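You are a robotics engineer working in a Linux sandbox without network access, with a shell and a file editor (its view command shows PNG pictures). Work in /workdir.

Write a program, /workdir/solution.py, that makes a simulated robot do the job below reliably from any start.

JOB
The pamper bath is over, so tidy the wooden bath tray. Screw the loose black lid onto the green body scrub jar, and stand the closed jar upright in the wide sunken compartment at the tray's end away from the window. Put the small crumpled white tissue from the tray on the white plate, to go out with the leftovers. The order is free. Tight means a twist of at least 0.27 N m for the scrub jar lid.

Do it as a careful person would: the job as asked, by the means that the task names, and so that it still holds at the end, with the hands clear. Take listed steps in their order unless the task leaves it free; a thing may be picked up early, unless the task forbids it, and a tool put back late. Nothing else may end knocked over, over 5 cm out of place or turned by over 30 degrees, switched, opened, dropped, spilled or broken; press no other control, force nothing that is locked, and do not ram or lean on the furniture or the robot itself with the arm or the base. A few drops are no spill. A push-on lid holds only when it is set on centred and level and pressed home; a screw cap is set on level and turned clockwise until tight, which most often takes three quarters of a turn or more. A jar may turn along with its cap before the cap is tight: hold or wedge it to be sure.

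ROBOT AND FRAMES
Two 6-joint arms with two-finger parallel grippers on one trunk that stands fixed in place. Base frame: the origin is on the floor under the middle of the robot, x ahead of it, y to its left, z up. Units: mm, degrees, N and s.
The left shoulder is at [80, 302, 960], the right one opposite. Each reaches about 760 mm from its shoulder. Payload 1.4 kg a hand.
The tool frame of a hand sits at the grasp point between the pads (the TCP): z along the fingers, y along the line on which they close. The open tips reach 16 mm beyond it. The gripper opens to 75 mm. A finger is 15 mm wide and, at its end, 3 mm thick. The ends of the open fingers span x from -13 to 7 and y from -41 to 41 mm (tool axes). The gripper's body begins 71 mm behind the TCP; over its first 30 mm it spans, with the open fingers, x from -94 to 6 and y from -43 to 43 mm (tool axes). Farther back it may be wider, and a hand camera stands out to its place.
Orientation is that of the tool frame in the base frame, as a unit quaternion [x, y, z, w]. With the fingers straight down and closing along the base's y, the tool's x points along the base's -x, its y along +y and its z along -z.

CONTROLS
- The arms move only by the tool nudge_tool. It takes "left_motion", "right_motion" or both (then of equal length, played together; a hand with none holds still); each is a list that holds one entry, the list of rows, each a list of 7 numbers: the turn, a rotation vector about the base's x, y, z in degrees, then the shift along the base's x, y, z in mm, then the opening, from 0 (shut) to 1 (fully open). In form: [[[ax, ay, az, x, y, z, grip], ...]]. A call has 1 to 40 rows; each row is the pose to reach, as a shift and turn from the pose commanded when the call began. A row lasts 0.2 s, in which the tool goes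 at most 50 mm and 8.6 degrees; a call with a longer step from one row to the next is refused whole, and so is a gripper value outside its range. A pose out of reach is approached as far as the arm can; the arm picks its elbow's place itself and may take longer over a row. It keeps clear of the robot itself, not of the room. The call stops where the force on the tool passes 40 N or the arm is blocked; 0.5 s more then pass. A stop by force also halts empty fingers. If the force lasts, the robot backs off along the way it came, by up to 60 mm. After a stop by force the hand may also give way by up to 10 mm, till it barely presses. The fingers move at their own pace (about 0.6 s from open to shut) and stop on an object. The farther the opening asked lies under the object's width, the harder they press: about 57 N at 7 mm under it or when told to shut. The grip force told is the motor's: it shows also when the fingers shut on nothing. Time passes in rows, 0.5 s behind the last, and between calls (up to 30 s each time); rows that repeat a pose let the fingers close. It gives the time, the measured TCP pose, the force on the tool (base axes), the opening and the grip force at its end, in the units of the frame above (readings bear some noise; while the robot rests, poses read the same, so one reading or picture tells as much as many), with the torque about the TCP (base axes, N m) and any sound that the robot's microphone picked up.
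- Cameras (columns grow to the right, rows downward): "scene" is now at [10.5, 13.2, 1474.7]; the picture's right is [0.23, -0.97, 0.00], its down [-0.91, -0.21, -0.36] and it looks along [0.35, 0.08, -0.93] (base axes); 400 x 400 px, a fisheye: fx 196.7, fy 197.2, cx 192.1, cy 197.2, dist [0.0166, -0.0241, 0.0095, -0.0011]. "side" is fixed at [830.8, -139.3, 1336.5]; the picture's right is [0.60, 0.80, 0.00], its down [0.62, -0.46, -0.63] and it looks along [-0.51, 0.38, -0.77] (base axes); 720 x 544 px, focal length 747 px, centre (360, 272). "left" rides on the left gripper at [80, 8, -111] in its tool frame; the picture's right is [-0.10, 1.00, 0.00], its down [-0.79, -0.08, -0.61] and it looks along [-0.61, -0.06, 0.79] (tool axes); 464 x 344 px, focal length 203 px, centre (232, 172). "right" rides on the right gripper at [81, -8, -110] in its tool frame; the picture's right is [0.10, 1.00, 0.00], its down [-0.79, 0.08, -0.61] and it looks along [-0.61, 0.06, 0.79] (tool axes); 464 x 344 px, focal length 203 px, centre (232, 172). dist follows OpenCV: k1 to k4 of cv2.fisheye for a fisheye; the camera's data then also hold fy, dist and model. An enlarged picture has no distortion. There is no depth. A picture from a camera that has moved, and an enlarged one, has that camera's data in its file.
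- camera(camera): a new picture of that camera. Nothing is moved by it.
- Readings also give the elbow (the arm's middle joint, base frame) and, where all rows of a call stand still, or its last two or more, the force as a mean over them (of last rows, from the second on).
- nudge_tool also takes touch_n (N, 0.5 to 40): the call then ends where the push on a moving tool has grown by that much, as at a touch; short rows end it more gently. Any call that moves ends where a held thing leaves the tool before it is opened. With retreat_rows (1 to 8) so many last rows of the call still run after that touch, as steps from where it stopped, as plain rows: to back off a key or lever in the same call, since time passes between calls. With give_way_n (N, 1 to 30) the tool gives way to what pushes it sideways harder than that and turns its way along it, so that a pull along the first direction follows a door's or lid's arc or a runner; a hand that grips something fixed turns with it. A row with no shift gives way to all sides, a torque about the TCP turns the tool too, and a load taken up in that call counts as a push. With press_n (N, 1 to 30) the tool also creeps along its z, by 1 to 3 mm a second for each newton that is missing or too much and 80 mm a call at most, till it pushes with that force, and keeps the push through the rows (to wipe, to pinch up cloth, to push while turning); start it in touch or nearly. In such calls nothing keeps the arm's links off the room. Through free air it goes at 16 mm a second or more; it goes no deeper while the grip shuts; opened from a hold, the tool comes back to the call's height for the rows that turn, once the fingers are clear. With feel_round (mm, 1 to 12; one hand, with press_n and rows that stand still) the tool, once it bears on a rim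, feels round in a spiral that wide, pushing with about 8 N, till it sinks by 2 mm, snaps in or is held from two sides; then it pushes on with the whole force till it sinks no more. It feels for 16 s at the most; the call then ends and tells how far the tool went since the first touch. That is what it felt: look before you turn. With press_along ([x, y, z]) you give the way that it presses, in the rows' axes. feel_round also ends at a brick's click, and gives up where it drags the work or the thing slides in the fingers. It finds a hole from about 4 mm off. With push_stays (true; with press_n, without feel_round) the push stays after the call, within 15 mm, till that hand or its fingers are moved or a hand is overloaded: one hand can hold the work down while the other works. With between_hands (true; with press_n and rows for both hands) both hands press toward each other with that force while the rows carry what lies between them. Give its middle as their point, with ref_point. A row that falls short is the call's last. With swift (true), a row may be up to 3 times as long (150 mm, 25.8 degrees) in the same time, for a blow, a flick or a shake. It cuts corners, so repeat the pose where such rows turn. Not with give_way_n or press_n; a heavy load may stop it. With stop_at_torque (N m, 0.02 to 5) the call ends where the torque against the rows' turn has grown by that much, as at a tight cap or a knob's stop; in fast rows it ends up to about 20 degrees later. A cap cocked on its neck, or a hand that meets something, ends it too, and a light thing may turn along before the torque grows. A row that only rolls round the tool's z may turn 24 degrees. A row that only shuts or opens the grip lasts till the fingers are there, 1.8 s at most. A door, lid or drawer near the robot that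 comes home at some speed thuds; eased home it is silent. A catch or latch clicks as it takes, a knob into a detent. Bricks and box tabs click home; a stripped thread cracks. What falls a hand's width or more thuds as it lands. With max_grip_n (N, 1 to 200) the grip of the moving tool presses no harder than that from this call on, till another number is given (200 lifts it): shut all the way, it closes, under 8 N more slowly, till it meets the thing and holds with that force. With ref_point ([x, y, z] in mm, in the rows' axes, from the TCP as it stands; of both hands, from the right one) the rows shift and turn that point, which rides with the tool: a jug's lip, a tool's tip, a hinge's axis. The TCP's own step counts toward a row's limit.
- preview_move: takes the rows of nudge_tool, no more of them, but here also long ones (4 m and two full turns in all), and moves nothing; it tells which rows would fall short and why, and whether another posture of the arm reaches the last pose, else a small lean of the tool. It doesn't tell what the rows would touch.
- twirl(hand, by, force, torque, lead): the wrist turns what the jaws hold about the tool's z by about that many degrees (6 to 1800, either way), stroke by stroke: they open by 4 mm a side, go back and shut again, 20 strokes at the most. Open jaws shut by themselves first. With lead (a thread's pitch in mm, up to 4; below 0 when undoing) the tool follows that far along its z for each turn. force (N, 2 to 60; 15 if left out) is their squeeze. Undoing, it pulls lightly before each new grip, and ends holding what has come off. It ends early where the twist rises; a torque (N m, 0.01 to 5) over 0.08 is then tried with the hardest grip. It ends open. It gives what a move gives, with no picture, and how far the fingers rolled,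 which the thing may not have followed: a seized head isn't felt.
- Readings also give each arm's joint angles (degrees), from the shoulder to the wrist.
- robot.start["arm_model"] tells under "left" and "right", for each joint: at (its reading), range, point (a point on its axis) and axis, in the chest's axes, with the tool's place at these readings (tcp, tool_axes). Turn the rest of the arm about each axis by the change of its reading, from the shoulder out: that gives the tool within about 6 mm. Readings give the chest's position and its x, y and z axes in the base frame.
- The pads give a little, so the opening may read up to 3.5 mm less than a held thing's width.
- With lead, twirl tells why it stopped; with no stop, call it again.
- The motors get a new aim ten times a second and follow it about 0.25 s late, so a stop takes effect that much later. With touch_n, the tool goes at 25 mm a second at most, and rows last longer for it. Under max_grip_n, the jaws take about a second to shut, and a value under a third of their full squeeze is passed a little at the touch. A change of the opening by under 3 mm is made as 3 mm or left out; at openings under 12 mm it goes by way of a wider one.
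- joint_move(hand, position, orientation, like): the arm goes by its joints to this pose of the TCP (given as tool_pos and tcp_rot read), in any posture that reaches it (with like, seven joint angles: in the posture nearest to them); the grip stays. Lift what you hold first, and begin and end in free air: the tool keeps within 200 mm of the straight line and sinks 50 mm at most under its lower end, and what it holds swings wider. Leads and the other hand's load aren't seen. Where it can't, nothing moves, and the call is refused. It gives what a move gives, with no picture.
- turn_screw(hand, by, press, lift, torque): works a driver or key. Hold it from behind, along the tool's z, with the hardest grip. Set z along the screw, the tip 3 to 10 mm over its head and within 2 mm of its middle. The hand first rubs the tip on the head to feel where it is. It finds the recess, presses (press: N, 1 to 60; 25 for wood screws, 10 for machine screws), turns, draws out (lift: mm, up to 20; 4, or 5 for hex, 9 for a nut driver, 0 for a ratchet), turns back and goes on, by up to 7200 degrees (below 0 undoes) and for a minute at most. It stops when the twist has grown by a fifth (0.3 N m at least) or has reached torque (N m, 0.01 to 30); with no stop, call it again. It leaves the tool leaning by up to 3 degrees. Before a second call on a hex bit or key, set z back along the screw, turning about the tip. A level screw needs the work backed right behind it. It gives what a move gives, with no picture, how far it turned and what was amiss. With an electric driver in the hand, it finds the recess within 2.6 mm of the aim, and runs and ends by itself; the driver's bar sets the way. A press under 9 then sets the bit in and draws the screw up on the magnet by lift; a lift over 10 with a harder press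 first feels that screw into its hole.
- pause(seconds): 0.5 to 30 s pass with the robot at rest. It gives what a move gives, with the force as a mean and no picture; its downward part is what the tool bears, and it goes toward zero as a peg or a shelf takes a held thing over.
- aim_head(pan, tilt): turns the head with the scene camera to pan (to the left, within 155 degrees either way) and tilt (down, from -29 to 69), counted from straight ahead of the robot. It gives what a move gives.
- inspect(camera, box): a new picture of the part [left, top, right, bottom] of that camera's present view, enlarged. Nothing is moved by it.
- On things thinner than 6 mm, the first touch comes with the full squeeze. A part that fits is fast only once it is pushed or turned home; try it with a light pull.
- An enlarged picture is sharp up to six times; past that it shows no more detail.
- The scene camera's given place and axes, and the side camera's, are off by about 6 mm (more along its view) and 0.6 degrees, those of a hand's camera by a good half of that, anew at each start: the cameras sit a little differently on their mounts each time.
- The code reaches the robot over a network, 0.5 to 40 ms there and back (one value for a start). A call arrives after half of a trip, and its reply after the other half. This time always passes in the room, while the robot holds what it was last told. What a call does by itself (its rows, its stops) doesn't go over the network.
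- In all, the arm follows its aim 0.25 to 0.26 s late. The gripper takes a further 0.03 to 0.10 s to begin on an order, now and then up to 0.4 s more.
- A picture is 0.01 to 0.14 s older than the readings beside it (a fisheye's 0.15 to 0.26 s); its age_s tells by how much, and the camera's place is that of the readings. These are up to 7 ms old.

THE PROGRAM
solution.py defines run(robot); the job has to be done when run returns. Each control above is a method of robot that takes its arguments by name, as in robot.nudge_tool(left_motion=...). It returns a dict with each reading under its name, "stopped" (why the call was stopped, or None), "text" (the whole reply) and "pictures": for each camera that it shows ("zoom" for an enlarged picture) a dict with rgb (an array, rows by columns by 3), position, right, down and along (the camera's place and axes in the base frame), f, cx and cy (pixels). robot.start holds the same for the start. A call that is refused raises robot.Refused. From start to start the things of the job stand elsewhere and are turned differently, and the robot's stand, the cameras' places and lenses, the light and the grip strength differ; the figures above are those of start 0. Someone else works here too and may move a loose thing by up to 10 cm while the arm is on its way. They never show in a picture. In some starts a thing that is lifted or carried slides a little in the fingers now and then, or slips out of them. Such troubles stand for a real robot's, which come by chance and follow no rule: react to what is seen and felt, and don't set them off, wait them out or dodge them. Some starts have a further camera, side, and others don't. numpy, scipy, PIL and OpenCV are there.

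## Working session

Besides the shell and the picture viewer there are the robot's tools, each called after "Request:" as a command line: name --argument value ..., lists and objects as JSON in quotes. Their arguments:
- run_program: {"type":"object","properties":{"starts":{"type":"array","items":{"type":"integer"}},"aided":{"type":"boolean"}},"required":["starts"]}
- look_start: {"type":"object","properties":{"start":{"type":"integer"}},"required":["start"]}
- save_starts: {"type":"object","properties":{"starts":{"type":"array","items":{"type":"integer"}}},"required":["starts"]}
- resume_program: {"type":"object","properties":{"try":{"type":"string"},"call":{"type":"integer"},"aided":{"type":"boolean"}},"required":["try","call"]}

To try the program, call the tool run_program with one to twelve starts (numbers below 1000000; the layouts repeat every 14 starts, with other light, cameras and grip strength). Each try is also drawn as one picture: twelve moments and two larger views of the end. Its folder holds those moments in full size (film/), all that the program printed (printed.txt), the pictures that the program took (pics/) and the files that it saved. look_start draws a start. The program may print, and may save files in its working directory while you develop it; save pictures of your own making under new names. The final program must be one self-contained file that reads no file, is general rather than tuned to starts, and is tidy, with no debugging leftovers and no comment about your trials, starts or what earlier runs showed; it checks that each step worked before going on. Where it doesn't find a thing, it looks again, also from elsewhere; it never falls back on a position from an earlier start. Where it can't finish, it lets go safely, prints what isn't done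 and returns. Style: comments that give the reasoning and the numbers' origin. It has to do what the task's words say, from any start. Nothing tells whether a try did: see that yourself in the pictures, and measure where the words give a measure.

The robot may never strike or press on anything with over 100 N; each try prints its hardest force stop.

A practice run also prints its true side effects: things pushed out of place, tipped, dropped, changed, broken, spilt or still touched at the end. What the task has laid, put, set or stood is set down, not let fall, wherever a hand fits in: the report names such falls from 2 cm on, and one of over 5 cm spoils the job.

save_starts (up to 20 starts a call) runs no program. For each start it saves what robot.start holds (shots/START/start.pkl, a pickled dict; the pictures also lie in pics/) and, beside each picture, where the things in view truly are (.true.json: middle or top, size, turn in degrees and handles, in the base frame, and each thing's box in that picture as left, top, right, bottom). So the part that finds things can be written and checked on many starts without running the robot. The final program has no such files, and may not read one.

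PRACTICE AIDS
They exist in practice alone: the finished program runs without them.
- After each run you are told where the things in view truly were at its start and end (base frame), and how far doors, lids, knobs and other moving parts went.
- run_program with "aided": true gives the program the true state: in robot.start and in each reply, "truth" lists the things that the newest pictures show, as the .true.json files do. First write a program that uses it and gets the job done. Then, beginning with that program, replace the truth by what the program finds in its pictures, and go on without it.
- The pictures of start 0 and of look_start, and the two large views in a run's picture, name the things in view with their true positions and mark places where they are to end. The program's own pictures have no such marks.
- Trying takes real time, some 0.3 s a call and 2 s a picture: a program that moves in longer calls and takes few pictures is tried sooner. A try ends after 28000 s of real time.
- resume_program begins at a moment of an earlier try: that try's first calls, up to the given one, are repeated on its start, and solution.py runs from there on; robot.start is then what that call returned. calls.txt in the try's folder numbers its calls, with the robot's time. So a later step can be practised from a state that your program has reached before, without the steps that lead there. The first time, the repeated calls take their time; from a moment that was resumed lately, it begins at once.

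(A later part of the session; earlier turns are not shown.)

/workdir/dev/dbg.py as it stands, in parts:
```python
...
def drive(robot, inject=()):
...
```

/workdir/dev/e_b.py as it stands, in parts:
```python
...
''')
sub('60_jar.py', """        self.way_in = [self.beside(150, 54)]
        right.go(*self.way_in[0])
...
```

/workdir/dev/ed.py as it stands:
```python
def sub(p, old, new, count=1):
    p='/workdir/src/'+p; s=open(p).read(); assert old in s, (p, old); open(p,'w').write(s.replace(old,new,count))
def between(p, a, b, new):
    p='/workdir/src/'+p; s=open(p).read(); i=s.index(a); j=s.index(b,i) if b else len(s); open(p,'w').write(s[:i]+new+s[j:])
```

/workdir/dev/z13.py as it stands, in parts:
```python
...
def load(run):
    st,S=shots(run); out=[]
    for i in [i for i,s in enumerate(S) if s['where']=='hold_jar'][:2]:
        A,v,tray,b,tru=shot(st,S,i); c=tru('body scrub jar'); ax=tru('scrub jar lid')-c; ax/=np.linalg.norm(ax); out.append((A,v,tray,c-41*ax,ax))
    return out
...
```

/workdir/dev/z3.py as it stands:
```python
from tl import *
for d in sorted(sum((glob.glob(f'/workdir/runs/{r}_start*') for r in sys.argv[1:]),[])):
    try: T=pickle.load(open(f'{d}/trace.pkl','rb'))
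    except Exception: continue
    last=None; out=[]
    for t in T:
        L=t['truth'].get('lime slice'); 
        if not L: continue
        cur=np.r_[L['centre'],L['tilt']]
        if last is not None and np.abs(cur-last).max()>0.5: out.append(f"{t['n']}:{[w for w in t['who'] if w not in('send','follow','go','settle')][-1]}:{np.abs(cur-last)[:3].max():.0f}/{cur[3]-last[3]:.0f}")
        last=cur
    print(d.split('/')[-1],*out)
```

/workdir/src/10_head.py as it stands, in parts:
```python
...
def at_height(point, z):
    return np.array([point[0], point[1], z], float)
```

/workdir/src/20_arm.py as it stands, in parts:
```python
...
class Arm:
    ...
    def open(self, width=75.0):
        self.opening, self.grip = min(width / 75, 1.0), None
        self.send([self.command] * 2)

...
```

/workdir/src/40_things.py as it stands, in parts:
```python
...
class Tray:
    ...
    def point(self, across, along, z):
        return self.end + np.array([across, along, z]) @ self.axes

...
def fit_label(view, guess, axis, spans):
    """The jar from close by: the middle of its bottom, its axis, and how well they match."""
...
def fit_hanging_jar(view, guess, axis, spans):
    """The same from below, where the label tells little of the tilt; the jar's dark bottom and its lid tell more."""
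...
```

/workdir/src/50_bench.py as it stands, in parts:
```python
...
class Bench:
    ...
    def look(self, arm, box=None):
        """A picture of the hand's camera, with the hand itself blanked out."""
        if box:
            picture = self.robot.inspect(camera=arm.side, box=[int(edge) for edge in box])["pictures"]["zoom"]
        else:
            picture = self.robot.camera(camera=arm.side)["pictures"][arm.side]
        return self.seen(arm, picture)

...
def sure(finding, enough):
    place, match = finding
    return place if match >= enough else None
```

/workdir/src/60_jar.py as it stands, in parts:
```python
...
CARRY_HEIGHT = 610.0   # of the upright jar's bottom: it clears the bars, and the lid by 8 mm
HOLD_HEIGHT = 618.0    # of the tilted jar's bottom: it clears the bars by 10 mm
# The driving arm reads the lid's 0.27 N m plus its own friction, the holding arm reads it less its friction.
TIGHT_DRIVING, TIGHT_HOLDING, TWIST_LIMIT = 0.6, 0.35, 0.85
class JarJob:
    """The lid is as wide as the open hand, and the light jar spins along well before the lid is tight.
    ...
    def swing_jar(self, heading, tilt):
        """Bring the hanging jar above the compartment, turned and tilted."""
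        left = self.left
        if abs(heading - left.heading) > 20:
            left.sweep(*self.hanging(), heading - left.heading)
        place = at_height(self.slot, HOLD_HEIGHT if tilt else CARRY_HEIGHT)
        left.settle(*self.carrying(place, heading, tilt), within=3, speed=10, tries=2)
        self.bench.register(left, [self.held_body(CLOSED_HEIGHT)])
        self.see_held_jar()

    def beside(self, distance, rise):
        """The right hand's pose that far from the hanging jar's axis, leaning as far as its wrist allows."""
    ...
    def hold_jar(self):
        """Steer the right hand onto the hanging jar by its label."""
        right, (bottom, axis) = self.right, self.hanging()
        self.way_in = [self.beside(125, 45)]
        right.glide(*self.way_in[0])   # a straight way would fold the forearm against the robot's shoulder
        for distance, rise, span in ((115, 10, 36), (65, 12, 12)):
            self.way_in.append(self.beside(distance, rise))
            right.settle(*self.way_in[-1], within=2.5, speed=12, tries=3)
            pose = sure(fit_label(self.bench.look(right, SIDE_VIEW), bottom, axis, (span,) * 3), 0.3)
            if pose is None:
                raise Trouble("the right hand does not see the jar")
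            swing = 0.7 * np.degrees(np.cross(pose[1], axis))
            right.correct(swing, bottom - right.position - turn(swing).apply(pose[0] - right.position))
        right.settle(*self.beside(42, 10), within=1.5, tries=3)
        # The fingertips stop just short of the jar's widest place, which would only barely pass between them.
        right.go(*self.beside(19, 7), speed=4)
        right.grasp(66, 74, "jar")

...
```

```bash
cd /workdir/dev && cat > /tmp/e.py <<'EOF'
from ed import *
sub('60_jar.py','''HOLD_HEIGHT = 618.0    # of the tilted jar's bottom: it clears the bars by 10 mm
''','''# The tilted jar's bottom: here it clears the bars by 10 mm, and the right hand's camera stays 45 mm short of the tray.
HOLD_PLACE = (0.0, 74.0, 618.0)
''')
sub('60_jar.py','place = at_height(self.slot, HOLD_HEIGHT if tilt else CARRY_HEIGHT)','place = self.bench.tray.point(*HOLD_PLACE) if tilt else at_height(self.slot, CARRY_HEIGHT)')
sub('60_jar.py','self.beside(125, 45)','self.beside(112, 45)')
sub('60_jar.py','((115, 10, 36), (65, 12, 12))','((105, 10, 36), (65, 12, 12))')
sub('60_jar.py','pose = sure(fit_label(self.bench.look(right, SIDE_VIEW)','pose = sure(fit_hanging_jar(self.bench.look(right, SIDE_VIEW)')
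sub('60_jar.py','swing = 0.7 * np.degrees','swing = 0.9 * np.degrees')
EOF
PYTHONPATH=. python3 /tmp/e.py; cat > r2.py <<'EOF'
class Halt(BaseException): pass
def _halt(self): raise Halt()
JarJob.let_go_of_jar = _halt
def run(robot):
    try: drive(robot)
    except Halt:
        pickle.dump((SPY.start, SHOTS), open('shots.pkl', 'wb')); pickle.dump(TRACE, open('trace.pkl', 'wb')); print(' ' * 2500)
EOF
cd .. && ./build r2
```

```text
1664 solution.py
```

Request:
run_program --starts '[18,20,19,13]' --aided true

```text
start 18: the program ran to its end; ended at 155 s after 86 calls; force stops 0; side effects: scrub jar is still touched; scrub jar/cap is still touched; picture: runs/044_start18/film.png
truly, at the start (base frame, mm): body scrub jar middle [424.0, 167.0, 629.0], turned -65.0 degrees; bath tray's end compartment top [403.0, 64.0, 570.0], turned -45.0 degrees; crumpled tissue middle [629.0, 400.0, 604.0], turned -15.0 degrees; snack plate middle [608.0, 238.0, 598.0], turned -45.0 degrees; crumpled wrapper middle [595.0, 363.0, 599.0], turned -35.0 degrees; orange slice middle [687.0, 369.0, 733.0], turned -52.0 degrees; wine glass middle [697.0, 380.0, 697.0], turned -45.0 degrees; lime slice middle [698.0, 381.0, 721.0], turned -50.0 degrees; orange slice middle [708.0, 390.0, 722.0], turned -44.0 degrees; scrub jar lid middle [516.0, 106.0, 595.0], turned -45.0 degrees; chocolate bar middle [656.0, 270.0, 604.0], turned -56.0 degrees; bath tray middle [625.0, 286.0, 580.0], turned -45.0 degrees; cheese slice middle [642.0, 200.0, 606.0], turned -33.0 degrees; cheese slice middle [640.0, 201.0, 602.0], turned -38.0 degrees
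truly, at the end (base frame, mm): body scrub jar middle [405.0, 75.0, 655.0], turned -134.0 degrees; bath tray's end compartment top [403.0, 64.0, 570.0], turned -45.0 degrees; crumpled tissue middle [629.0, 400.0, 604.0], turned -15.0 degrees; snack plate middle [608.0, 238.0, 598.0], turned -45.0 degrees; scrub jar lid middle [409.0, 85.0, 690.0], turned -16.0 degrees; cheese slice middle [642.0, 200.0, 606.0], turned -33.0 degrees; cheese slice middle [640.0, 201.0, 602.0], turned -38.0 degrees; chocolate bar middle [656.0, 270.0, 604.0], turned -56.0 degrees; bath tray middle [625.0, 286.0, 580.0], turned -45.0 degrees; crumpled wrapper middle [595.0, 363.0, 599.0], turned -35.0 degrees; orange slice middle [687.0, 369.0, 733.0], turned -52.0 degrees; wine glass middle [697.0, 380.0, 697.0], turned -45.0 degrees; lime slice middle [698.0, 381.0, 721.0], turned -50.0 degrees; make-up cloth middle [814.0, 197.0, 647.0], its own corners [[778.0, 156.0, 594.0], [860.0, 237.0, 603.0], [848.0, 234.0, 591.0], [762.0, 157.0, 597.0]], 12% lying open; orange slice middle [708.0, 390.0, 722.0], turned -44.0 degrees; wire book rest middle [817.0, 233.0, 667.0], turned to -0.0 degrees (shut 0.0, open 35.0)
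truly, parts that move: wire book rest turns from 0 (shut) to 35 (open) degrees: -0 at the start, -0 to -0 on the way, -0 at the end

start 20: the program ran to its end; ended at 164 s after 90 calls; force stops 0; side effects: scrub jar is still touched; scrub jar/cap is still touched; picture: runs/044_start20/film.png
truly, at the start (base frame, mm): body scrub jar middle [486.0, 141.0, 629.0], turned 140.0 degrees; bath tray's end compartment top [438.0, 28.0, 570.0], turned -45.0 degrees; crumpled tissue middle [665.0, 365.0, 604.0], turned -15.0 degrees; snack plate middle [643.0, 202.0, 598.0], turned -45.0 degrees; crumpled wrapper middle [631.0, 328.0, 599.0], turned -35.0 degrees; orange slice middle [722.0, 334.0, 733.0], turned -52.0 degrees; wine glass middle [733.0, 345.0, 697.0], turned -45.0 degrees; lime slice middle [733.0, 346.0, 721.0], turned -50.0 degrees; scrub jar lid middle [552.0, 71.0, 595.0], turned -45.0 degrees; orange slice middle [743.0, 355.0, 722.0], turned -44.0 degrees; chocolate bar middle [691.0, 235.0, 604.0], turned -56.0 degrees; bath tray middle [660.0, 250.0, 580.0], turned -45.0 degrees; cheese slice middle [677.0, 165.0, 606.0], turned -33.0 degrees; cheese slice middle [675.0, 165.0, 602.0], turned -38.0 degrees
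truly, at the end (base frame, mm): body scrub jar middle [446.0, 33.0, 655.0], turned 31.0 degrees; bath tray's end compartment top [438.0, 28.0, 570.0], turned -45.0 degrees; crumpled tissue middle [665.0, 365.0, 604.0], turned -15.0 degrees; snack plate middle [643.0, 202.0, 598.0], turned -45.0 degrees; scrub jar lid middle [449.0, 44.0, 690.0], turned -56.0 degrees; cheese slice middle [677.0, 165.0, 606.0], turned -33.0 degrees; cheese slice middle [675.0, 165.0, 602.0], turned -38.0 degrees; chocolate bar middle [691.0, 235.0, 604.0], turned -56.0 degrees; bath tray middle [660.0, 250.0, 580.0], turned -45.0 degrees; crumpled wrapper middle [631.0, 328.0, 599.0], turned -35.0 degrees; orange slice middle [722.0, 334.0, 733.0], turned -52.0 degrees; wine glass middle [733.0, 345.0, 697.0], turned -45.0 degrees; lime slice middle [733.0, 346.0, 721.0], turned -50.0 degrees; make-up cloth middle [849.0, 162.0, 647.0], its own corners [[813.0, 120.0, 594.0], [895.0, 201.0, 603.0], [883.0, 199.0, 591.0], [797.0, 122.0, 597.0]], 12% lying open; orange slice middle [743.0, 355.0, 722.0], turned -44.0 degrees; wire book rest middle [852.0, 198.0, 667.0], turned to -0.0 degrees (shut 0.0, open 35.0)
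truly, parts that move: wire book rest turns from 0 (shut) to 35 (open) degrees: -0 at the start, -0 to -0 on the way, -0 at the end

start 19: the program ran to its end; ended at 155 s after 85 calls; force stops 0; side effects: scrub jar is still touched; scrub jar/cap is still touched; picture: runs/044_start19/film.png
truly, at the start (base frame, mm): body scrub jar middle [466.0, 151.0, 629.0], turned 169.0 degrees; bath tray's end compartment top [438.0, 28.0, 570.0], turned -45.0 degrees; crumpled tissue middle [665.0, 365.0, 604.0], turned -15.0 degrees; snack plate middle [643.0, 202.0, 598.0], turned -45.0 degrees; crumpled wrapper middle [631.0, 328.0, 599.0], turned -35.0 degrees; orange slice middle [722.0, 334.0, 733.0], turned -52.0 degrees; wine glass middle [733.0, 345.0, 697.0], turned -45.0 degrees; lime slice middle [733.0, 346.0, 721.0], turned -50.0 degrees; orange slice middle [743.0, 355.0, 722.0], turned -44.0 degrees; scrub jar lid middle [552.0, 71.0, 595.0], turned -45.0 degrees; bath tray middle [660.0, 250.0, 580.0], turned -45.0 degrees; chocolate bar middle [691.0, 235.0, 604.0], turned -56.0 degrees; cheese slice middle [677.0, 165.0, 606.0], turned -33.0 degrees; cheese slice middle [675.0, 165.0, 602.0], turned -38.0 degrees
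truly, at the end (base frame, mm): body scrub jar middle [439.0, 32.0, 655.0], turned 107.0 degrees; bath tray's end compartment top [438.0, 28.0, 570.0], turned -45.0 degrees; crumpled tissue middle [665.0, 365.0, 604.0], turned -15.0 degrees; snack plate middle [643.0, 202.0, 598.0], turned -45.0 degrees; scrub jar lid middle [443.0, 44.0, 690.0], turned -13.0 degrees; cheese slice middle [677.0, 165.0, 606.0], turned -33.0 degrees; cheese slice middle [675.0, 165.0, 602.0], turned -38.0 degrees; chocolate bar middle [691.0, 235.0, 604.0], turned -56.0 degrees; bath tray middle [660.0, 250.0, 580.0], turned -45.0 degrees; crumpled wrapper middle [631.0, 328.0, 599.0], turned -35.0 degrees; orange slice middle [722.0, 333.0, 735.0], turned -52.0 degrees; wine glass middle [733.0, 345.0, 697.0], turned -45.0 degrees; lime slice middle [733.0, 346.0, 721.0], turned -50.0 degrees; make-up cloth middle [849.0, 162.0, 647.0], its own corners [[813.0, 121.0, 594.0], [895.0, 201.0, 603.0], [884.0, 199.0, 591.0], [797.0, 122.0, 597.0]], 12% lying open; orange slice middle [743.0, 355.0, 722.0], turned -44.0 degrees; wire book rest middle [852.0, 198.0, 667.0], turned to -0.0 degrees (shut 0.0, open 35.0)
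truly, parts that move: wire book rest turns from 0 (shut) to 35 (open) degrees: -0 at the start, -0 to -0 on the way, -0 at the end

start 13: the program ran to its end; ended at 161 s after 89 calls; force stops 0; side effects: scrub jar is still touched; scrub jar/cap is still touched; picture: runs/044_start13/film.png
truly, at the start (base frame, mm): body scrub jar middle [391.0, 204.0, 629.0], turned 22.0 degrees; bath tray's end compartment top [368.0, 99.0, 570.0], turned -45.0 degrees; crumpled tissue middle [594.0, 436.0, 604.0], turned -15.0 degrees; snack plate middle [573.0, 273.0, 598.0], turned -45.0 degrees; crumpled wrapper middle [560.0, 399.0, 599.0], turned -35.0 degrees; orange slice middle [651.0, 404.0, 733.0], turned -52.0 degrees; scrub jar lid middle [481.0, 141.0, 595.0], turned -45.0 degrees; wine glass middle [662.0, 416.0, 697.0], turned -45.0 degrees; lime slice middle [662.0, 416.0, 721.0], turned -50.0 degrees; orange slice middle [672.0, 426.0, 722.0], turned -44.0 degrees; bath tray middle [590.0, 321.0, 580.0], turned -45.0 degrees; chocolate bar middle [621.0, 306.0, 604.0], turned -56.0 degrees; cheese slice middle [606.0, 235.0, 606.0], turned -33.0 degrees; cheese slice middle [605.0, 236.0, 602.0], turned -38.0 degrees
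truly, at the end (base frame, mm): body scrub jar middle [367.0, 98.0, 658.0], turned -69.0 degrees; bath tray's end compartment top [368.0, 99.0, 570.0], turned -45.0 degrees; crumpled tissue middle [594.0, 436.0, 604.0], turned -15.0 degrees; snack plate middle [573.0, 273.0, 598.0], turned -45.0 degrees; scrub jar lid middle [372.0, 110.0, 692.0], turned -40.0 degrees; cheese slice middle [606.0, 235.0, 606.0], turned -33.0 degrees; cheese slice middle [605.0, 236.0, 602.0], turned -38.0 degrees; chocolate bar middle [621.0, 306.0, 604.0], turned -56.0 degrees; bath tray middle [590.0, 321.0, 580.0], turned -45.0 degrees; crumpled wrapper middle [560.0, 399.0, 599.0], turned -35.0 degrees; orange slice middle [651.0, 404.0, 733.0], turned -52.0 degrees; wine glass middle [662.0, 416.0, 697.0], turned -45.0 degrees; lime slice middle [662.0, 416.0, 721.0], turned -50.0 degrees; make-up cloth middle [779.0, 233.0, 647.0], its own corners [[742.0, 191.0, 594.0], [825.0, 272.0, 603.0], [813.0, 270.0, 591.0], [727.0, 193.0, 597.0]], 12% lying open; orange slice middle [672.0, 426.0, 722.0], turned -44.0 degrees; wire book rest middle [781.0, 269.0, 667.0], turned to -0.0 degrees (shut 0.0, open 35.0)
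truly, parts that move: wire book rest turns from 0 (shut) to 35 (open) degrees: -0 at the start, -0 to -0 on the way, -0 at the end
```

```bash
cd /workdir && for s in 18 20 19 13; do grep -A8 "hold_jar" runs/044_start$s/printed.txt | cut -c1-420| grep -v "^ *$"; done; cd dev; python3 z3.py 044
```

```text
  [19] c68 hold_jar R [ 38.2 -13.3 647.6] h68 w75.0 | jar [ -6.9  95.5 654. ] t19 lid [-11.1 106.8 689. ] t19
     fit_hanging_jar dev [-11.5  17.   -5.4] [ 5.5 -4.2] 0.61
     corr [-6.3 -0.6  1. ] [ -2.3 -16.3  17. ] m0.00
  [20] c70 hold_jar R [ 21.9  24.9 648.8] h68 w75.0 | jar [ -6.9  95.5 654. ] t18 lid [-11.1 106.8 689. ] t18
     fit_hanging_jar dev [-1.2  4.9  6.8] [1.7 0.4] 0.45
     corr [-0.8 -1.3  0.5] [-2.6 -4.2 -6.5] m0.00
0.07 -0.05 h46 | 0.09 -0.04 h37 | 0.15 -0.05 h28 | 0.12 -0.02 h19 | 0.14 0.01 h9 | 0.29 -0.16 h0 | 0.27 -0.15 h-3 | 0.44 -0.25 h-6 | 0.40 -0.23 h-9 | 0.50 -0.34 h-11 | 0.59 -0.38 h-14 | 0.63 -0.35 h-18 |                                                                                                                                                                                                                         
  [19] c67 hold_jar R [ 43.6 -12.4 642.2] h68 w75.0 | jar [ -1.   90.5 652. ] t20 lid [ -6.7 101.9 687. ] t20
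     fit_hanging_jar dev [-8.2 -2.6  4. ] [ 5.7 -2.4] 0.53
     corr [-5.3 -1.9  1.2] [ 8.7 -2.   3.8] m0.00
  [20] c70 hold_jar R [ 27.7  22.2 644.5] h68 w75.0 | jar [ -1.   90.5 652. ] t20 lid [ -6.7 101.9 688. ] t20
     fit_hanging_jar dev [0.5 3.6 5. ] [ 0.1 -1.3] 0.49
     corr [-1.   0.8 -0.2] [-2.7 -1.7 -3.6] m0.00
0.15 0.00 h47 | 0.14 -0.03 h38 | 0.14 -0.08 h28 | 0.13 -0.08 h19 | 0.17 -0.11 h10 | 0.13 -0.11 h0 | 0.13 -0.02 h-9 | 0.17 -0.05 h-19 | 0.17 -0.04 h-28 | 0.23 -0.07 h-37 | 0.45 -0.26 h-45 | 0.49 -0.34 h-48 | 0.57 -0.35 h-51 | 0.55 -0.44 h-54 | 0.56 -0.43 h-57 | 0.85 -0.67 h-59 |                                                                                                                                              
  [19] c69 hold_jar R [ 41.7 -13.1 646.1] h68 w74.9 | jar [ -3.1  89.8 655. ] t19 lid [ -8.1 100.4 690. ] t19
     fit_hanging_jar dev [-9.3 23.6 10.6] [ 1.6 -7.5] 0.66
     corr [-6.1  3.8 -0.6] [ -9.7 -19.9   4.4] m0.00
  [20] c71 hold_jar R [ 25.2  23.7 647.8] h68 w74.9 | jar [ -3.1  89.8 655. ] t19 lid [ -8.1 100.4 690. ] t19
     fit_hanging_jar dev [-3.1  3.5  6.7] [ 0.7 -0.9] 0.50
     corr [-1.1  0.2  0.1] [-0.1 -4.2 -5.6] m0.00
0.10 -0.04 h46 | 0.13 -0.09 h37 | 0.09 -0.03 h28 | 0.14 -0.05 h18 | 0.20 -0.08 h9 | 0.34 -0.17 h0 | 0.39 -0.21 h-3 | 0.43 -0.27 h-6 | 0.50 -0.29 h-9 | 0.56 -0.39 h-12 | 0.61 -0.42 h-15 |                                                                                                                                                                                                                                          
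  [19] c68 hold_jar R [ 40.2 -17.2 648.4] h68 w75.1 | jar [ -2.1  84.2 657. ] t22 lid [ -7.1  97.6 691. ] t22
     fit_hanging_jar dev [-17.5  20.8  21.2] [ 3.5 -7.6] 0.56
     corr [-7.3  2.9  0.1] [ -1.4 -25.   -4.5] m0.00
  [20] c70 hold_jar R [ 25.   17.8 649.7] h68 w75.1 | jar [ -2.8  84.9 657. ] t22 lid [ -7.1  97.6 692. ] t22
     fit_hanging_jar dev [-0.2 -4.4  5.4] [0.5 0.4] 0.47
     corr [-0.  -0.6  0.2] [ 3.2  2.9 -5.6] m0.00
0.14 -0.04 h46 | 0.13 0.01 h37 | 0.13 0.02 h28 | 0.11 -0.07 h19 | 0.13 -0.03 h10 | 0.16 -0.02 h2 | 0.17 -0.06 h-8 | 0.16 -0.11 h-17 | 0.32 -0.16 h-26 | 0.30 -0.12 h-29 | 0.37 -0.23 h-32 | 0.41 -0.28 h-34 | 0.50 -0.31 h-37 | 0.62 -0.35 h-39 | 0.54 -0.29 h-43 | 0.61 -0.44 h-45 |                                                                                                                                               
044_start13
044_start18
044_start19
044_start20
```

```bash
cd /workdir && ./build r1
```

```text
1660 solution.py
```

Request:
run_program --starts '[14,15,17,23,24,25,26,27]' --aided true

```text
start 14: the program ran to its end; ended at 269 s after 146 calls; force stops 0; side effects: none; picture: runs/045_start14/film.png
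truly, at the start (base frame, mm): body scrub jar middle [399.0, 214.0, 629.0], turned -152.0 degrees; bath tray's end compartment top [368.0, 99.0, 570.0], turned -45.0 degrees; crumpled tissue middle [594.0, 436.0, 604.0], turned -15.0 degrees; snack plate middle [573.0, 273.0, 598.0], turned -45.0 degrees; scrub jar lid middle [481.0, 141.0, 595.0], turned -45.0 degrees; crumpled wrapper middle [560.0, 399.0, 599.0], turned -35.0 degrees; orange slice middle [651.0, 404.0, 733.0], turned -52.0 degrees; cheese slice middle [606.0, 235.0, 606.0], turned -33.0 degrees; cheese slice middle [605.0, 236.0, 602.0], turned -38.0 degrees
truly, at the end (base frame, mm): body scrub jar middle [372.0, 97.0, 611.0], turned 118.0 degrees; bath tray's end compartment top [368.0, 99.0, 570.0], turned -45.0 degrees; crumpled tissue middle [553.0, 278.0, 609.0], turned -4.0 degrees; snack plate middle [573.0, 273.0, 598.0], turned -45.0 degrees; crumpled wrapper middle [560.0, 399.0, 599.0], turned -35.0 degrees; orange slice middle [651.0, 404.0, 735.0], turned -52.0 degrees; scrub jar lid middle [372.0, 97.0, 647.0], turned -44.0 degrees; wine glass middle [662.0, 416.0, 697.0], turned -45.0 degrees; lime slice middle [662.0, 416.0, 721.0], turned -50.0 degrees
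truly, parts that move: wire book rest turns from 0 (shut) to 35 (open) degrees: -0 at the start, -0 to -0 on the way, -0 at the end

start 15: the program ran to its end; ended at 271 s after 144 calls; force stops 0; side effects: none; picture: runs/045_start15/film.png
truly, at the start (base frame, mm): body scrub jar middle [399.0, 194.0, 629.0], turned -128.0 degrees; bath tray's end compartment top [368.0, 99.0, 570.0], turned -45.0 degrees; crumpled tissue middle [594.0, 436.0, 604.0], turned -15.0 degrees; snack plate middle [573.0, 273.0, 598.0], turned -45.0 degrees; scrub jar lid middle [481.0, 141.0, 595.0], turned -45.0 degrees; orange slice middle [651.0, 404.0, 733.0], turned -52.0 degrees; wine glass middle [662.0, 416.0, 697.0], turned -45.0 degrees; lime slice middle [662.0, 416.0, 721.0], turned -50.0 degrees; crumpled wrapper middle [560.0, 399.0, 599.0], turned -35.0 degrees; orange slice middle [672.0, 426.0, 722.0], turned -44.0 degrees; chocolate bar middle [621.0, 306.0, 604.0], turned -56.0 degrees; bath tray middle [590.0, 321.0, 580.0], turned -45.0 degrees; cheese slice middle [606.0, 235.0, 606.0], turned -33.0 degrees; cheese slice middle [605.0, 236.0, 602.0], turned -38.0 degrees
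truly, at the end (base frame, mm): body scrub jar middle [370.0, 98.0, 611.0], turned 138.0 degrees; bath tray's end compartment top [368.0, 99.0, 570.0], turned -45.0 degrees; crumpled tissue middle [555.0, 282.0, 609.0], turned -14.0 degrees; snack plate middle [573.0, 273.0, 598.0], turned -45.0 degrees; crumpled wrapper middle [560.0, 399.0, 599.0], turned -35.0 degrees; orange slice middle [651.0, 404.0, 733.0], turned -52.0 degrees; scrub jar lid middle [370.0, 98.0, 648.0], turned -44.0 degrees; wine glass middle [662.0, 416.0, 697.0], turned -45.0 degrees; lime slice middle [662.0, 416.0, 721.0], turned -50.0 degrees; orange slice middle [672.0, 426.0, 722.0], turned -44.0 degrees
truly, parts that move: wire book rest turns from 0 (shut) to 35 (open) degrees: -0 at the start, -0 to -0 on the way, -0 at the end

start 17: the program ran to its end; ended at 254 s after 134 calls; force stops 0; side effects: none; picture: runs/045_start17/film.png
truly, at the start (base frame, mm): body scrub jar middle [448.0, 166.0, 629.0], turned -51.0 degrees; bath tray's end compartment top [403.0, 64.0, 570.0], turned -45.0 degrees; crumpled tissue middle [629.0, 400.0, 604.0], turned -15.0 degrees; snack plate middle [608.0, 238.0, 598.0], turned -45.0 degrees; scrub jar lid middle [516.0, 106.0, 595.0], turned -45.0 degrees; crumpled wrapper middle [595.0, 363.0, 599.0], turned -35.0 degrees; orange slice middle [687.0, 369.0, 733.0], turned -52.0 degrees; cheese slice middle [642.0, 200.0, 606.0], turned -33.0 degrees; cheese slice middle [640.0, 201.0, 602.0], turned -38.0 degrees; wine glass middle [697.0, 380.0, 697.0], turned -45.0 degrees
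truly, at the end (base frame, mm): body scrub jar middle [390.0, 75.0, 611.0], turned -140.0 degrees; bath tray's end compartment top [403.0, 64.0, 570.0], turned -45.0 degrees; crumpled tissue middle [592.0, 246.0, 609.0], turned -5.0 degrees; snack plate middle [608.0, 238.0, 598.0], turned -45.0 degrees; scrub jar lid middle [390.0, 75.0, 647.0], turned -45.0 degrees
truly, parts that move: wire book rest turns from 0 (shut) to 35 (open) degrees: -0 at the start, -0 to -0 on the way, -0 at the end

start 23: the program ran to its end; ended at 269 s after 145 calls; force stops 0; side effects: none; picture: runs/045_start23/film.png
truly, at the start (base frame, mm): body scrub jar middle [399.0, 199.0, 629.0], turned 70.0 degrees; bath tray's end compartment top [368.0, 99.0, 570.0], turned -45.0 degrees; crumpled tissue middle [594.0, 436.0, 604.0], turned -15.0 degrees; snack plate middle [573.0, 273.0, 598.0], turned -45.0 degrees; scrub jar lid middle [481.0, 141.0, 595.0], turned -45.0 degrees; crumpled wrapper middle [560.0, 399.0, 599.0], turned -35.0 degrees; orange slice middle [651.0, 404.0, 733.0], turned -52.0 degrees; cheese slice middle [606.0, 235.0, 606.0], turned -33.0 degrees; cheese slice middle [605.0, 236.0, 602.0], turned -38.0 degrees; chocolate bar middle [621.0, 306.0, 604.0], turned -56.0 degrees; wine glass middle [662.0, 416.0, 697.0], turned -45.0 degrees; lime slice middle [662.0, 416.0, 721.0], turned -50.0 degrees; bath tray middle [590.0, 321.0, 580.0], turned -45.0 degrees; orange slice middle [672.0, 426.0, 722.0], turned -44.0 degrees
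truly, at the end (base frame, mm): body scrub jar middle [369.0, 101.0, 611.0], turned -24.0 degrees; bath tray's end compartment top [368.0, 99.0, 570.0], turned -45.0 degrees; crumpled tissue middle [557.0, 285.0, 609.0], turned -11.0 degrees; snack plate middle [573.0, 273.0, 598.0], turned -45.0 degrees; crumpled wrapper middle [560.0, 399.0, 599.0], turned -35.0 degrees; orange slice middle [651.0, 404.0, 733.0], turned -52.0 degrees; wine glass middle [662.0, 416.0, 697.0], turned -45.0 degrees; lime slice middle [662.0, 416.0, 721.0], turned -50.0 degrees; orange slice middle [672.0, 426.0, 722.0], turned -44.0 degrees
truly, parts that move: wire book rest turns from 0 (shut) to 35 (open) degrees: -0 at the start, -0 to -0 on the way, -0 at the end

start 24: the program ran to its end; ended at 260 s after 140 calls; force stops 0; side effects: lime slice was pushed out of place; picture: runs/045_start24/film.png
truly, at the start (base frame, mm): body scrub jar middle [468.0, 123.0, 629.0], turned -49.0 degrees; bath tray's end compartment top [438.0, 28.0, 570.0], turned -45.0 degrees; crumpled tissue middle [665.0, 365.0, 604.0], turned -15.0 degrees; snack plate middle [643.0, 202.0, 598.0], turned -45.0 degrees; scrub jar lid middle [552.0, 71.0, 595.0], turned -45.0 degrees; orange slice middle [722.0, 334.0, 733.0], turned -52.0 degrees; crumpled wrapper middle [631.0, 328.0, 599.0], turned -35.0 degrees; wine glass middle [733.0, 345.0, 697.0], turned -45.0 degrees; lime slice middle [733.0, 346.0, 721.0], turned -50.0 degrees; orange slice middle [743.0, 355.0, 722.0], turned -44.0 degrees; chocolate bar middle [691.0, 235.0, 604.0], turned -56.0 degrees; bath tray middle [660.0, 250.0, 580.0], turned -45.0 degrees
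truly, at the end (base frame, mm): body scrub jar middle [438.0, 26.0, 611.0], turned -131.0 degrees; bath tray's end compartment top [438.0, 28.0, 570.0], turned -45.0 degrees; crumpled tissue middle [625.0, 211.0, 609.0], turned -15.0 degrees; snack plate middle [644.0, 202.0, 598.0], turned -45.0 degrees; scrub jar lid middle [438.0, 26.0, 648.0], turned -44.0 degrees
truly, parts that move: wire book rest turns from 0 (shut) to 35 (open) degrees: -0 at the start, -0 to -0 on the way, -0 at the end

start 25: the program ran to its end; ended at 255 s after 136 calls; force stops 0; side effects: none; picture: runs/045_start25/film.png
truly, at the start (base frame, mm): body scrub jar middle [417.0, 174.0, 629.0], turned 61.0 degrees; bath tray's end compartment top [403.0, 64.0, 570.0], turned -45.0 degrees; crumpled tissue middle [629.0, 400.0, 604.0], turned -15.0 degrees; snack plate middle [608.0, 238.0, 598.0], turned -45.0 degrees; crumpled wrapper middle [595.0, 363.0, 599.0], turned -35.0 degrees; orange slice middle [687.0, 369.0, 733.0], turned -52.0 degrees; scrub jar lid middle [516.0, 106.0, 595.0], turned -45.0 degrees; wine glass middle [697.0, 380.0, 697.0], turned -45.0 degrees; lime slice middle [698.0, 381.0, 721.0], turned -50.0 degrees; orange slice middle [708.0, 390.0, 722.0], turned -44.0 degrees; chocolate bar middle [656.0, 270.0, 604.0], turned -56.0 degrees; bath tray middle [625.0, 286.0, 580.0], turned -45.0 degrees; cheese slice middle [642.0, 200.0, 606.0], turned -33.0 degrees
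truly, at the end (base frame, mm): body scrub jar middle [401.0, 68.0, 611.0], turned -29.0 degrees; bath tray's end compartment top [403.0, 64.0, 570.0], turned -45.0 degrees; crumpled tissue middle [599.0, 251.0, 609.0], turned -5.0 degrees; snack plate middle [608.0, 238.0, 598.0], turned -45.0 degrees; scrub jar lid middle [401.0, 68.0, 647.0], turned -42.0 degrees
truly, parts that move: wire book rest turns from 0 (shut) to 35 (open) degrees: -0 at the start, -0 to -0 on the way, -0 at the end

start 26: the program ran to its end; ended at 260 s after 139 calls; force stops 0; side effects: none; picture: runs/045_start26/film.png
truly, at the start (base frame, mm): body scrub jar middle [438.0, 154.0, 629.0], turned -137.0 degrees; bath tray's end compartment top [403.0, 64.0, 570.0], turned -45.0 degrees; crumpled tissue middle [629.0, 400.0, 604.0], turned -15.0 degrees; snack plate middle [608.0, 238.0, 598.0], turned -45.0 degrees; orange slice middle [686.0, 369.0, 733.0], turned -51.0 degrees; crumpled wrapper middle [595.0, 364.0, 599.0], turned -35.0 degrees; wine glass middle [697.0, 381.0, 697.0], turned -45.0 degrees; lime slice middle [698.0, 381.0, 721.0], turned -50.0 degrees; orange slice middle [708.0, 390.0, 722.0], turned -44.0 degrees; chocolate bar middle [656.0, 271.0, 604.0], turned -56.0 degrees; bath tray middle [625.0, 286.0, 580.0], turned -45.0 degrees; scrub jar lid middle [516.0, 106.0, 595.0], turned -45.0 degrees; cheese slice middle [642.0, 200.0, 606.0], turned -33.0 degrees; cheese slice middle [640.0, 201.0, 602.0], turned -38.0 degrees
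truly, at the end (base frame, mm): body scrub jar middle [402.0, 65.0, 611.0], turned 129.0 degrees; bath tray's end compartment top [403.0, 64.0, 570.0], turned -45.0 degrees; crumpled tissue middle [589.0, 236.0, 609.0], turned -7.0 degrees; snack plate middle [608.0, 238.0, 598.0], turned -45.0 degrees; scrub jar lid middle [402.0, 65.0, 648.0], turned -42.0 degrees
truly, parts that move: wire book rest turns from 0 (shut) to 35 (open) degrees: -0 at the start, -0 to -0 on the way, -0 at the end

start 27: the program ran to its end; ended at 255 s after 138 calls; force stops 0; side effects: none; picture: runs/045_start27/film.png
truly, at the start (base frame, mm): body scrub jar middle [391.0, 204.0, 629.0], turned 22.0 degrees; bath tray's end compartment top [368.0, 99.0, 570.0], turned -45.0 degrees; crumpled tissue middle [594.0, 436.0, 604.0], turned -15.0 degrees; snack plate middle [573.0, 273.0, 598.0], turned -45.0 degrees; crumpled wrapper middle [560.0, 399.0, 599.0], turned -35.0 degrees; orange slice middle [651.0, 404.0, 733.0], turned -52.0 degrees; scrub jar lid middle [481.0, 141.0, 595.0], turned -45.0 degrees; wine glass middle [662.0, 416.0, 697.0], turned -45.0 degrees; lime slice middle [662.0, 416.0, 721.0], turned -50.0 degrees; orange slice middle [672.0, 426.0, 722.0], turned -44.0 degrees; bath tray middle [590.0, 321.0, 580.0], turned -45.0 degrees; chocolate bar middle [621.0, 306.0, 604.0], turned -56.0 degrees; cheese slice middle [606.0, 235.0, 606.0], turned -33.0 degrees; cheese slice middle [605.0, 236.0, 602.0], turned -38.0 degrees
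truly, at the end (base frame, mm): body scrub jar middle [370.0, 99.0, 611.0], turned -67.0 degrees; bath tray's end compartment top [368.0, 99.0, 570.0], turned -45.0 degrees; crumpled tissue middle [554.0, 288.0, 609.0], turned -5.0 degrees; snack plate middle [573.0, 273.0, 598.0], turned -45.0 degrees; crumpled wrapper middle [560.0, 399.0, 599.0], turned -35.0 degrees; orange slice middle [651.0, 404.0, 733.0], turned -52.0 degrees; wine glass middle [662.0, 416.0, 697.0], turned -45.0 degrees; lime slice middle [662.0, 416.0, 721.0], turned -50.0 degrees; scrub jar lid middle [370.0, 99.0, 647.0], turned -41.0 degrees; orange slice middle [672.0, 426.0, 722.0], turned -44.0 degrees
truly, parts that move: wire book rest turns from 0 (shut) to 35 (open) degrees: -0 at the start, -0 to -0 on the way, -0 at the end
```

```bash
cd /workdir; grep -E "Trouble|Not done|STOP|TEXT|CRASH" runs/045*/printed.txt | cut -c1-200; cd dev; python3 z3.py 045; cat z4.py; cat sm.py
```

```text
045_start14
045_start15
045_start17
045_start23
045_start24 20:grasp:3/-12 21:track:5/-23 55:track:1/2 56:track:0/1 60:track:0/-1
045_start25 124:grasp:3/-15 125:track:1/-1
045_start26
045_start27
from tl import *
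run=sys.argv[1]; a,b=int(sys.argv[2]),int(sys.argv[3])
T=pickle.load(open(f'/workdir/runs/{run}/trace.pkl','rb'))
for t in T:
    if a<=t['n']<=b:
        g=lambda n: (np.array(t['truth'][n]['centre']).astype(int).tolist(),t['truth'][n]['tilt']) if n in t['truth'] else None
        print(t['n'],t['time_s'],'>'.join(w for w in t['who'] if w not in('send','follow'))[-26:].ljust(26),'R',np.array(t['right_tool_pos']).round(),np.array(t['right_ft_force']).round(),'L',np.array(t['left_ft_force']).round(),'jar',g('body scrub jar'),'lime',g('lime slice'),'or',g('orange slice'), [l for l in t['text'].split('\n') if 'leant' in l or 'reach' in l])
from tl import *
import re,os
for d in sorted(glob.glob(f'/workdir/runs/{sys.argv[1]}_start*'),key=lambda s:int(s.split('start')[-1])):
    txt=open(d+'/printed.txt').read(); TR=pickle.load(open(d+'/trace.pkl','rb'))
    mn=lambda pat:(lambda v: f"{min(v):.2f}" if v else '-')([float(x) for x in re.findall(pat,txt)])
    rel=[];last=None;tot=0;on=False;stage={}
    for r in TR:
        T=r['truth']
        if 'body scrub jar' in T and 'scrub jar lid' in T:
            j,l=T['body scrub jar'],T['scrub jar lid']; a=j['yaw']-l['yaw']
            if np.linalg.norm(np.array(j['centre'])-l['centre'])<42.5:
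                if last is not None: tot+=(a-last+180)%360-180
                last=a
                for w in r['who']: stage[w]=(round(tot),round(np.linalg.norm(np.array(j['centre'])-l['centre']),1))
    tw=re.findall(r'([\d.-]+) ([\d.-]+) h([\d-]+) \|',txt)
    print(d.split('/')[-1],'reg',mn(r'skew .* m([\d.]+)\n(?! +corr)'),'mouth',mn(r'find_mouth .*\] ([\d.]+)'),'lid',re.findall(r'fit_lid .*\] ([\d.]+)',txt),'label',mn(r'fit_label .*\] ([\d.]+)'),'tis',re.findall(r'find_tissue .*\] ([\d.]+)',txt),'hooks',txt.count('] put_lid')//2,'holds',txt.count('] hold_jar')//2,'tw',tw[-1:],[stage.get(k) for k in('put_lid','start_thread','screw','stand_jar')],'ERR' if 'Trouble' in txt or 'Error' in txt else '', 'TEXT' if 'TEXT' in txt else '')
```

```bash
cd /workdir/dev; python3 z3.py 039 040 041 042 | awk 'NF>1'; python3 z4.py 045_start24 16 24; python3 z4.py 045_start25 121 127; python3 - <<'EOF'
import pickle
T=pickle.load(open('/workdir/runs/045_start24/trace.pkl','rb'))
for t in T[:3]+T[16:22]:
    for n in ('lime slice','orange slice','wine glass','bath tray'):
        if n in t['truth']: print(t['n'],t['truth'][n])
EOF
```

```text
039_start3 113:jaws:2/-6
039_start6 115:jaws:1/-2
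042_start15 104:park:1/-1
042_start18 98:screw:1/-2 104:screw:6/-41 105:screw:4/-9
042_start19 20:lift_jar:1/-2 82:screw:0/1
042_start20 87:screw:4/-9 88:screw:3/-21 89:screw:3/-2 90:screw:2/6 91:screw:1/2
16 24.3 k>take_jar>settle>go>track R [ 330. -301.  851.] [2. 1. 0.] L [ 0. -1. -1.] jar ([468, 123, 629], 0) lime ([733, 346, 721], 55) or ([743, 355, 722], 55) []
17 25.9 k>take_jar>settle>go>track R [ 330. -301.  851.] [ 2.  1. -0.] L [ 3. -1. -1.] jar ([468, 123, 629], 0) lime ([733, 346, 721], 55) or ([743, 355, 722], 55) []
18 27.4 k>take_jar>settle>go>track R [ 330. -301.  851.] [ 2.  1. -1.] L [ 1. -0. -2.] jar ([468, 123, 629], 0) lime ([733, 346, 721], 55) or ([743, 355, 722], 55) []
19 29.5 k>take_jar>settle>go>track R [ 330. -301.  851.] [ 2.  1. -0.] L [-4.  1.  3.] jar ([468, 123, 629], 0) lime ([733, 346, 721], 55) or ([743, 355, 722], 55) []
20 30.7 work>take_jar>grasp        R [ 330. -301.  851.] [ 2.  1. -0.] L [-2.  2.  3.] jar ([469, 123, 629], 0) lime ([730, 344, 722], 43) or ([741, 354, 721], 43) []
21 32.8 take_jar>lift_jar>go>track R [ 330. -301.  851.] [ 2.  1. -1.] L [ 4. -2. -6.] jar ([467, 123, 646], 1) lime ([729, 339, 725], 20) or ([737, 348, 718], 20) []
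23 36.4 >swing_jar>settle>go>track R [ 330. -301.  851.] [ 3.  1. -2.] L [-1.  1. -2.] jar ([444, 28, 650], 0) lime ([729, 339, 725], 20) or ([737, 348, 718], 20) []
122 223.0 work>take>settle>go>track  R [ 333. -301.  851.] [ 0.  0. -2.] L [-2. -0.  3.] jar ([401, 68, 611], 0) lime ([698, 381, 721], 55) or ([708, 390, 722], 55) []
123 226.2 work>take>go>track         R [ 334. -301.  852.] [ 0.  1. -2.] L [-4. -1.  4.] jar ([401, 68, 611], 0) lime ([698, 381, 721], 55) or ([687, 369, 733], 32) []
124 228.7 work>take>grasp            R [ 334. -301.  852.] [ 1.  1. -1.] L [-0. -0.  3.] jar ([401, 68, 611], 0) lime ([695, 379, 722], 40) or ([686, 368, 737], 17) []
125 231.5 work>take>go>track         R [ 334. -301.  852.] [ 0. -1. -1.] L [ 2.  0. -5.] jar ([401, 68, 611], 0) lime ([696, 379, 722], 39) or ([710, 391, 724], 39) []
126 234.4 work>put>go>track          R [ 334. -301.  852.] [ 0.  0. -2.] L [ 2.  1. -3.] jar ([401, 68, 611], 0) lime ([696, 379, 722], 39) or ([710, 391, 724], 39) []
127 237.1 work>put>go>track          R [ 334. -301.  852.] [ 1.  2. -2.] L [-4.  1.  3.] jar ([401, 68, 611], 0) lime ([696, 379, 722], 39) or ([710, 391, 724], 39) []
2 {'name': 'lime slice', 'centre': [733.0, 346.0, 721.0], 'size': [64.0, 64.0, 10.0], 'yaw': -50.0, 'tilt': 55, 'foot_top_z': [688.0, 755.0]}
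2 {'name': 'orange slice', 'centre': [743.0, 355.0, 722.0], 'size': [58.0, 58.0, 10.0], 'yaw': -44.0, 'tilt': 55, 'foot_top_z': [695.0, 749.0]}
2 {'name': 'wine glass', 'centre': [733.0, 345.0, 697.0], 'size': [94.0, 92.0, 218.0], 'yaw': -45.0, 'tilt': 0, 'foot_top_z': [588.0, 806.0]}
2 {'name': 'bath tray', 'centre': [660.0, 250.0, 580.0], 'size': [234.0, 804.0, 40.0], 'yaw': -45.0, 'tilt': 0, 'foot_top_z': [560.0, 600.0]}
27 {'name': 'lime slice', 'centre': [729.0, 339.0, 725.0], 'size': [64.0, 64.0, 10.0], 'yaw': -51.0, 'tilt': 20, 'foot_top_z': [707.0, 743.0]}
27 {'name': 'orange slice', 'centre': [737.0, 348.0, 718.0], 'size': [58.0, 58.0, 10.0], 'yaw': -41.0, 'tilt': 20, 'foot_top_z': [703.0, 733.0]}
27 {'name': 'wine glass', 'centre': [733.0, 345.0, 697.0], 'size': [94.0, 92.0, 218.0], 'yaw': -45.0, 'tilt': 0, 'foot_top_z': [588.0, 806.0]}
27 {'name': 'bath tray', 'centre': [660.0, 250.0, 580.0], 'size': [234.0, 804.0, 40.0], 'yaw': -45.0, 'tilt': 0, 'foot_top_z': [560.0, 600.0]}
28 {'name': 'lime slice', 'centre': [729.0, 339.0, 725.0], 'size': [64.0, 64.0, 10.0], 'yaw': -51.0, 'tilt': 20, 'foot_top_z': [707.0, 743.0]}
28 {'name': 'orange slice', 'centre': [737.0, 348.0, 718.0], 'size': [58.0, 58.0, 10.0], 'yaw': -41.0, 'tilt': 20, 'foot_top_z': [703.0, 733.0]}
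28 {'name': 'wine glass', 'centre': [733.0, 345.0, 697.0], 'size': [94.0, 92.0, 218.0], 'yaw': -45.0, 'tilt': 0, 'foot_top_z': [588.0, 806.0]}
28 {'name': 'bath tray', 'centre': [660.0, 250.0, 580.0], 'size': [234.0, 804.0, 40.0], 'yaw': -45.0, 'tilt': 0, 'foot_top_z': [560.0, 600.0]}
29 {'name': 'lime slice', 'centre': [729.0, 339.0, 725.0], 'size': [64.0, 64.0, 10.0], 'yaw': -51.0, 'tilt': 20, 'foot_top_z': [707.0, 743.0]}
29 {'name': 'orange slice', 'centre': [737.0, 348.0, 718.0], 'size': [58.0, 58.0, 10.0], 'yaw': -41.0, 'tilt': 20, 'foot_top_z': [703.0, 733.0]}
29 {'name': 'wine glass', 'centre': [733.0, 345.0, 697.0], 'size': [94.0, 92.0, 218.0], 'yaw': -45.0, 'tilt': 0, 'foot_top_z': [588.0, 806.0]}
29 {'name': 'bath tray', 'centre': [660.0, 250.0, 580.0], 'size': [234.0, 804.0, 40.0], 'yaw': -45.0, 'tilt': 0, 'foot_top_z': [560.0, 600.0]}
30 {'name': 'lime slice', 'centre': [729.0, 339.0, 725.0], 'size': [64.0, 64.0, 10.0], 'yaw': -51.0, 'tilt': 20, 'foot_top_z': [707.0, 743.0]}
30 {'name': 'orange slice', 'centre': [737.0, 348.0, 718.0], 'size': [58.0, 58.0, 10.0], 'yaw': -41.0, 'tilt': 20, 'foot_top_z': [703.0, 733.0]}
30 {'name': 'wine glass', 'centre': [733.0, 345.0, 697.0], 'size': [94.0, 92.0, 218.0], 'yaw': -45.0, 'tilt': 0, 'foot_top_z': [588.0, 806.0]}
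30 {'name': 'bath tray', 'centre': [660.0, 250.0, 580.0], 'size': [234.0, 804.0, 40.0], 'yaw': -45.0, 'tilt': 0, 'foot_top_z': [560.0, 600.0]}
31 {'name': 'lime slice', 'centre': [729.0, 339.0, 725.0], 'size': [64.0, 64.0, 10.0], 'yaw': -51.0, 'tilt': 20, 'foot_top_z': [707.0, 743.0]}
31 {'name': 'orange slice', 'centre': [737.0, 348.0, 718.0], 'size': [58.0, 58.0, 10.0], 'yaw': -41.0, 'tilt': 20, 'foot_top_z': [703.0, 733.0]}
31 {'name': 'wine glass', 'centre': [733.0, 345.0, 697.0], 'size': [94.0, 92.0, 218.0], 'yaw': -45.0, 'tilt': 0, 'foot_top_z': [588.0, 806.0]}
31 {'name': 'bath tray', 'centre': [660.0, 250.0, 580.0], 'size': [234.0, 804.0, 40.0], 'yaw': -45.0, 'tilt': 0, 'foot_top_z': [560.0, 600.0]}
32 {'name': 'lime slice', 'centre': [729.0, 339.0, 725.0], 'size': [64.0, 64.0, 10.0], 'yaw': -51.0, 'tilt': 20, 'foot_top_z': [707.0, 743.0]}
32 {'name': 'orange slice', 'centre': [737.0, 348.0, 718.0], 'size': [58.0, 58.0, 10.0], 'yaw': -41.0, 'tilt': 20, 'foot_top_z': [703.0, 733.0]}
32 {'name': 'wine glass', 'centre': [733.0, 345.0, 697.0], 'size': [94.0, 92.0, 218.0], 'yaw': -45.0, 'tilt': 0, 'foot_top_z': [588.0, 806.0]}
32 {'name': 'bath tray', 'centre': [660.0, 250.0, 580.0], 'size': [234.0, 804.0, 40.0], 'yaw': -45.0, 'tilt': 0, 'foot_top_z': [560.0, 600.0]}
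```

```bash
cd /workdir/dev; cat > z15.py <<'EOF'
from tl import *
from collections import Counter
C=Counter(); N=0
for d in sorted(sum((glob.glob(f'/workdir/runs/{r}_start*') for r in sys.argv[1:]),[])):
    try: T=pickle.load(open(f'{d}/trace.pkl','rb'))
    except Exception: continue
    last={}; out=[]; N+=1
    for t in T:
        for n,L in t['truth'].items():
            if not any(w in n for w in ('lime','orange','glass')) and n!='bath tray': continue
            key=n[:4]+str(int(L['size'][0])); cur=np.r_[L['centre'],L['tilt']]
            if key in last and np.abs(cur-last[key][0]).max()>1.5:
                w=[w for w in t['who'] if w not in('send','follow','go','settle','track')][-2:]
                out.append(f"{t['n']}({t['n']-last[key][1]}):{key}:{'>'.join(w)}:{np.abs(cur-last[key][0])[:3].max():.0f}/{cur[3]-last[key][0][3]:.0f}")
            last[key]=(cur,t['n'])
    if out: print(d.split('/')[-1],*out)
print(N)
EOF
python3 z15.py 039 040 041 042 044 045 | cut -c1-700
```

```text
039_start3 113(1):lime64:take>jaws:2/-6 113(1):oran54:take>jaws:3/-8 114(3):oran58:work>take:1/-6
039_start6 115(1):lime64:take>jaws:1/-2 115(1):oran54:take>jaws:2/-5 116(3):oran58:work>take:2/-2
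042_start12 69(23):oran54:work>stand_jar:2/-4
042_start15 216(170):oran54:work>take:2/-4
042_start18 98(1):oran58:close_jar>screw:1/-2 98(1):lime64:close_jar>screw:1/-2 104(1):oran58:close_jar>screw:13/-41 104(1):lime64:close_jar>screw:6/-41 105(1):oran58:close_jar>screw:3/-9 105(1):lime64:close_jar>screw:4/-9
042_start19 20(1):oran58:take_jar>lift_jar:2/-2 20(1):lime64:take_jar>lift_jar:1/-2
042_start20 87(1):oran58:close_jar>screw:5/-11 87(1):lime64:close_jar>screw:4/-9 88(1):oran58:close_jar>screw:0/-19 88(1):lime64:close_jar>screw:3/-21 89(1):oran58:close_jar>screw:4/-2 89(1):lime64:close_jar>screw:3/-2 90(1):oran58:close_jar>screw:5/6 90(1):lime64:close_jar>screw:2/6 91(1):oran58:close_jar>screw:4/2 91(1):lime64:close_jar>screw:1/2 119(55):oran54:survey>park:5/-15
045_start14 134(1):oran54:take>grasp:2/-3
045_start24 20(1):oran58:take_jar>grasp:2/-12 20(1):lime64:take_jar>grasp:3/-12 21(1):oran58:take_jar>lift_jar:6/-23 21(1):lime64:take_jar>lift_jar:5/-23 55(1):oran58:close_jar>put_lid:1/2 55(1):lime64:close_jar>put_lid:1/2
045_start25 124(1):lime64:take>grasp:3/-15 124(1):oran54:take>grasp:4/-15 125(3):oran58:work>take:2/-16
045_start26 127(1):oran54:take>grasp:2/-3
48
```

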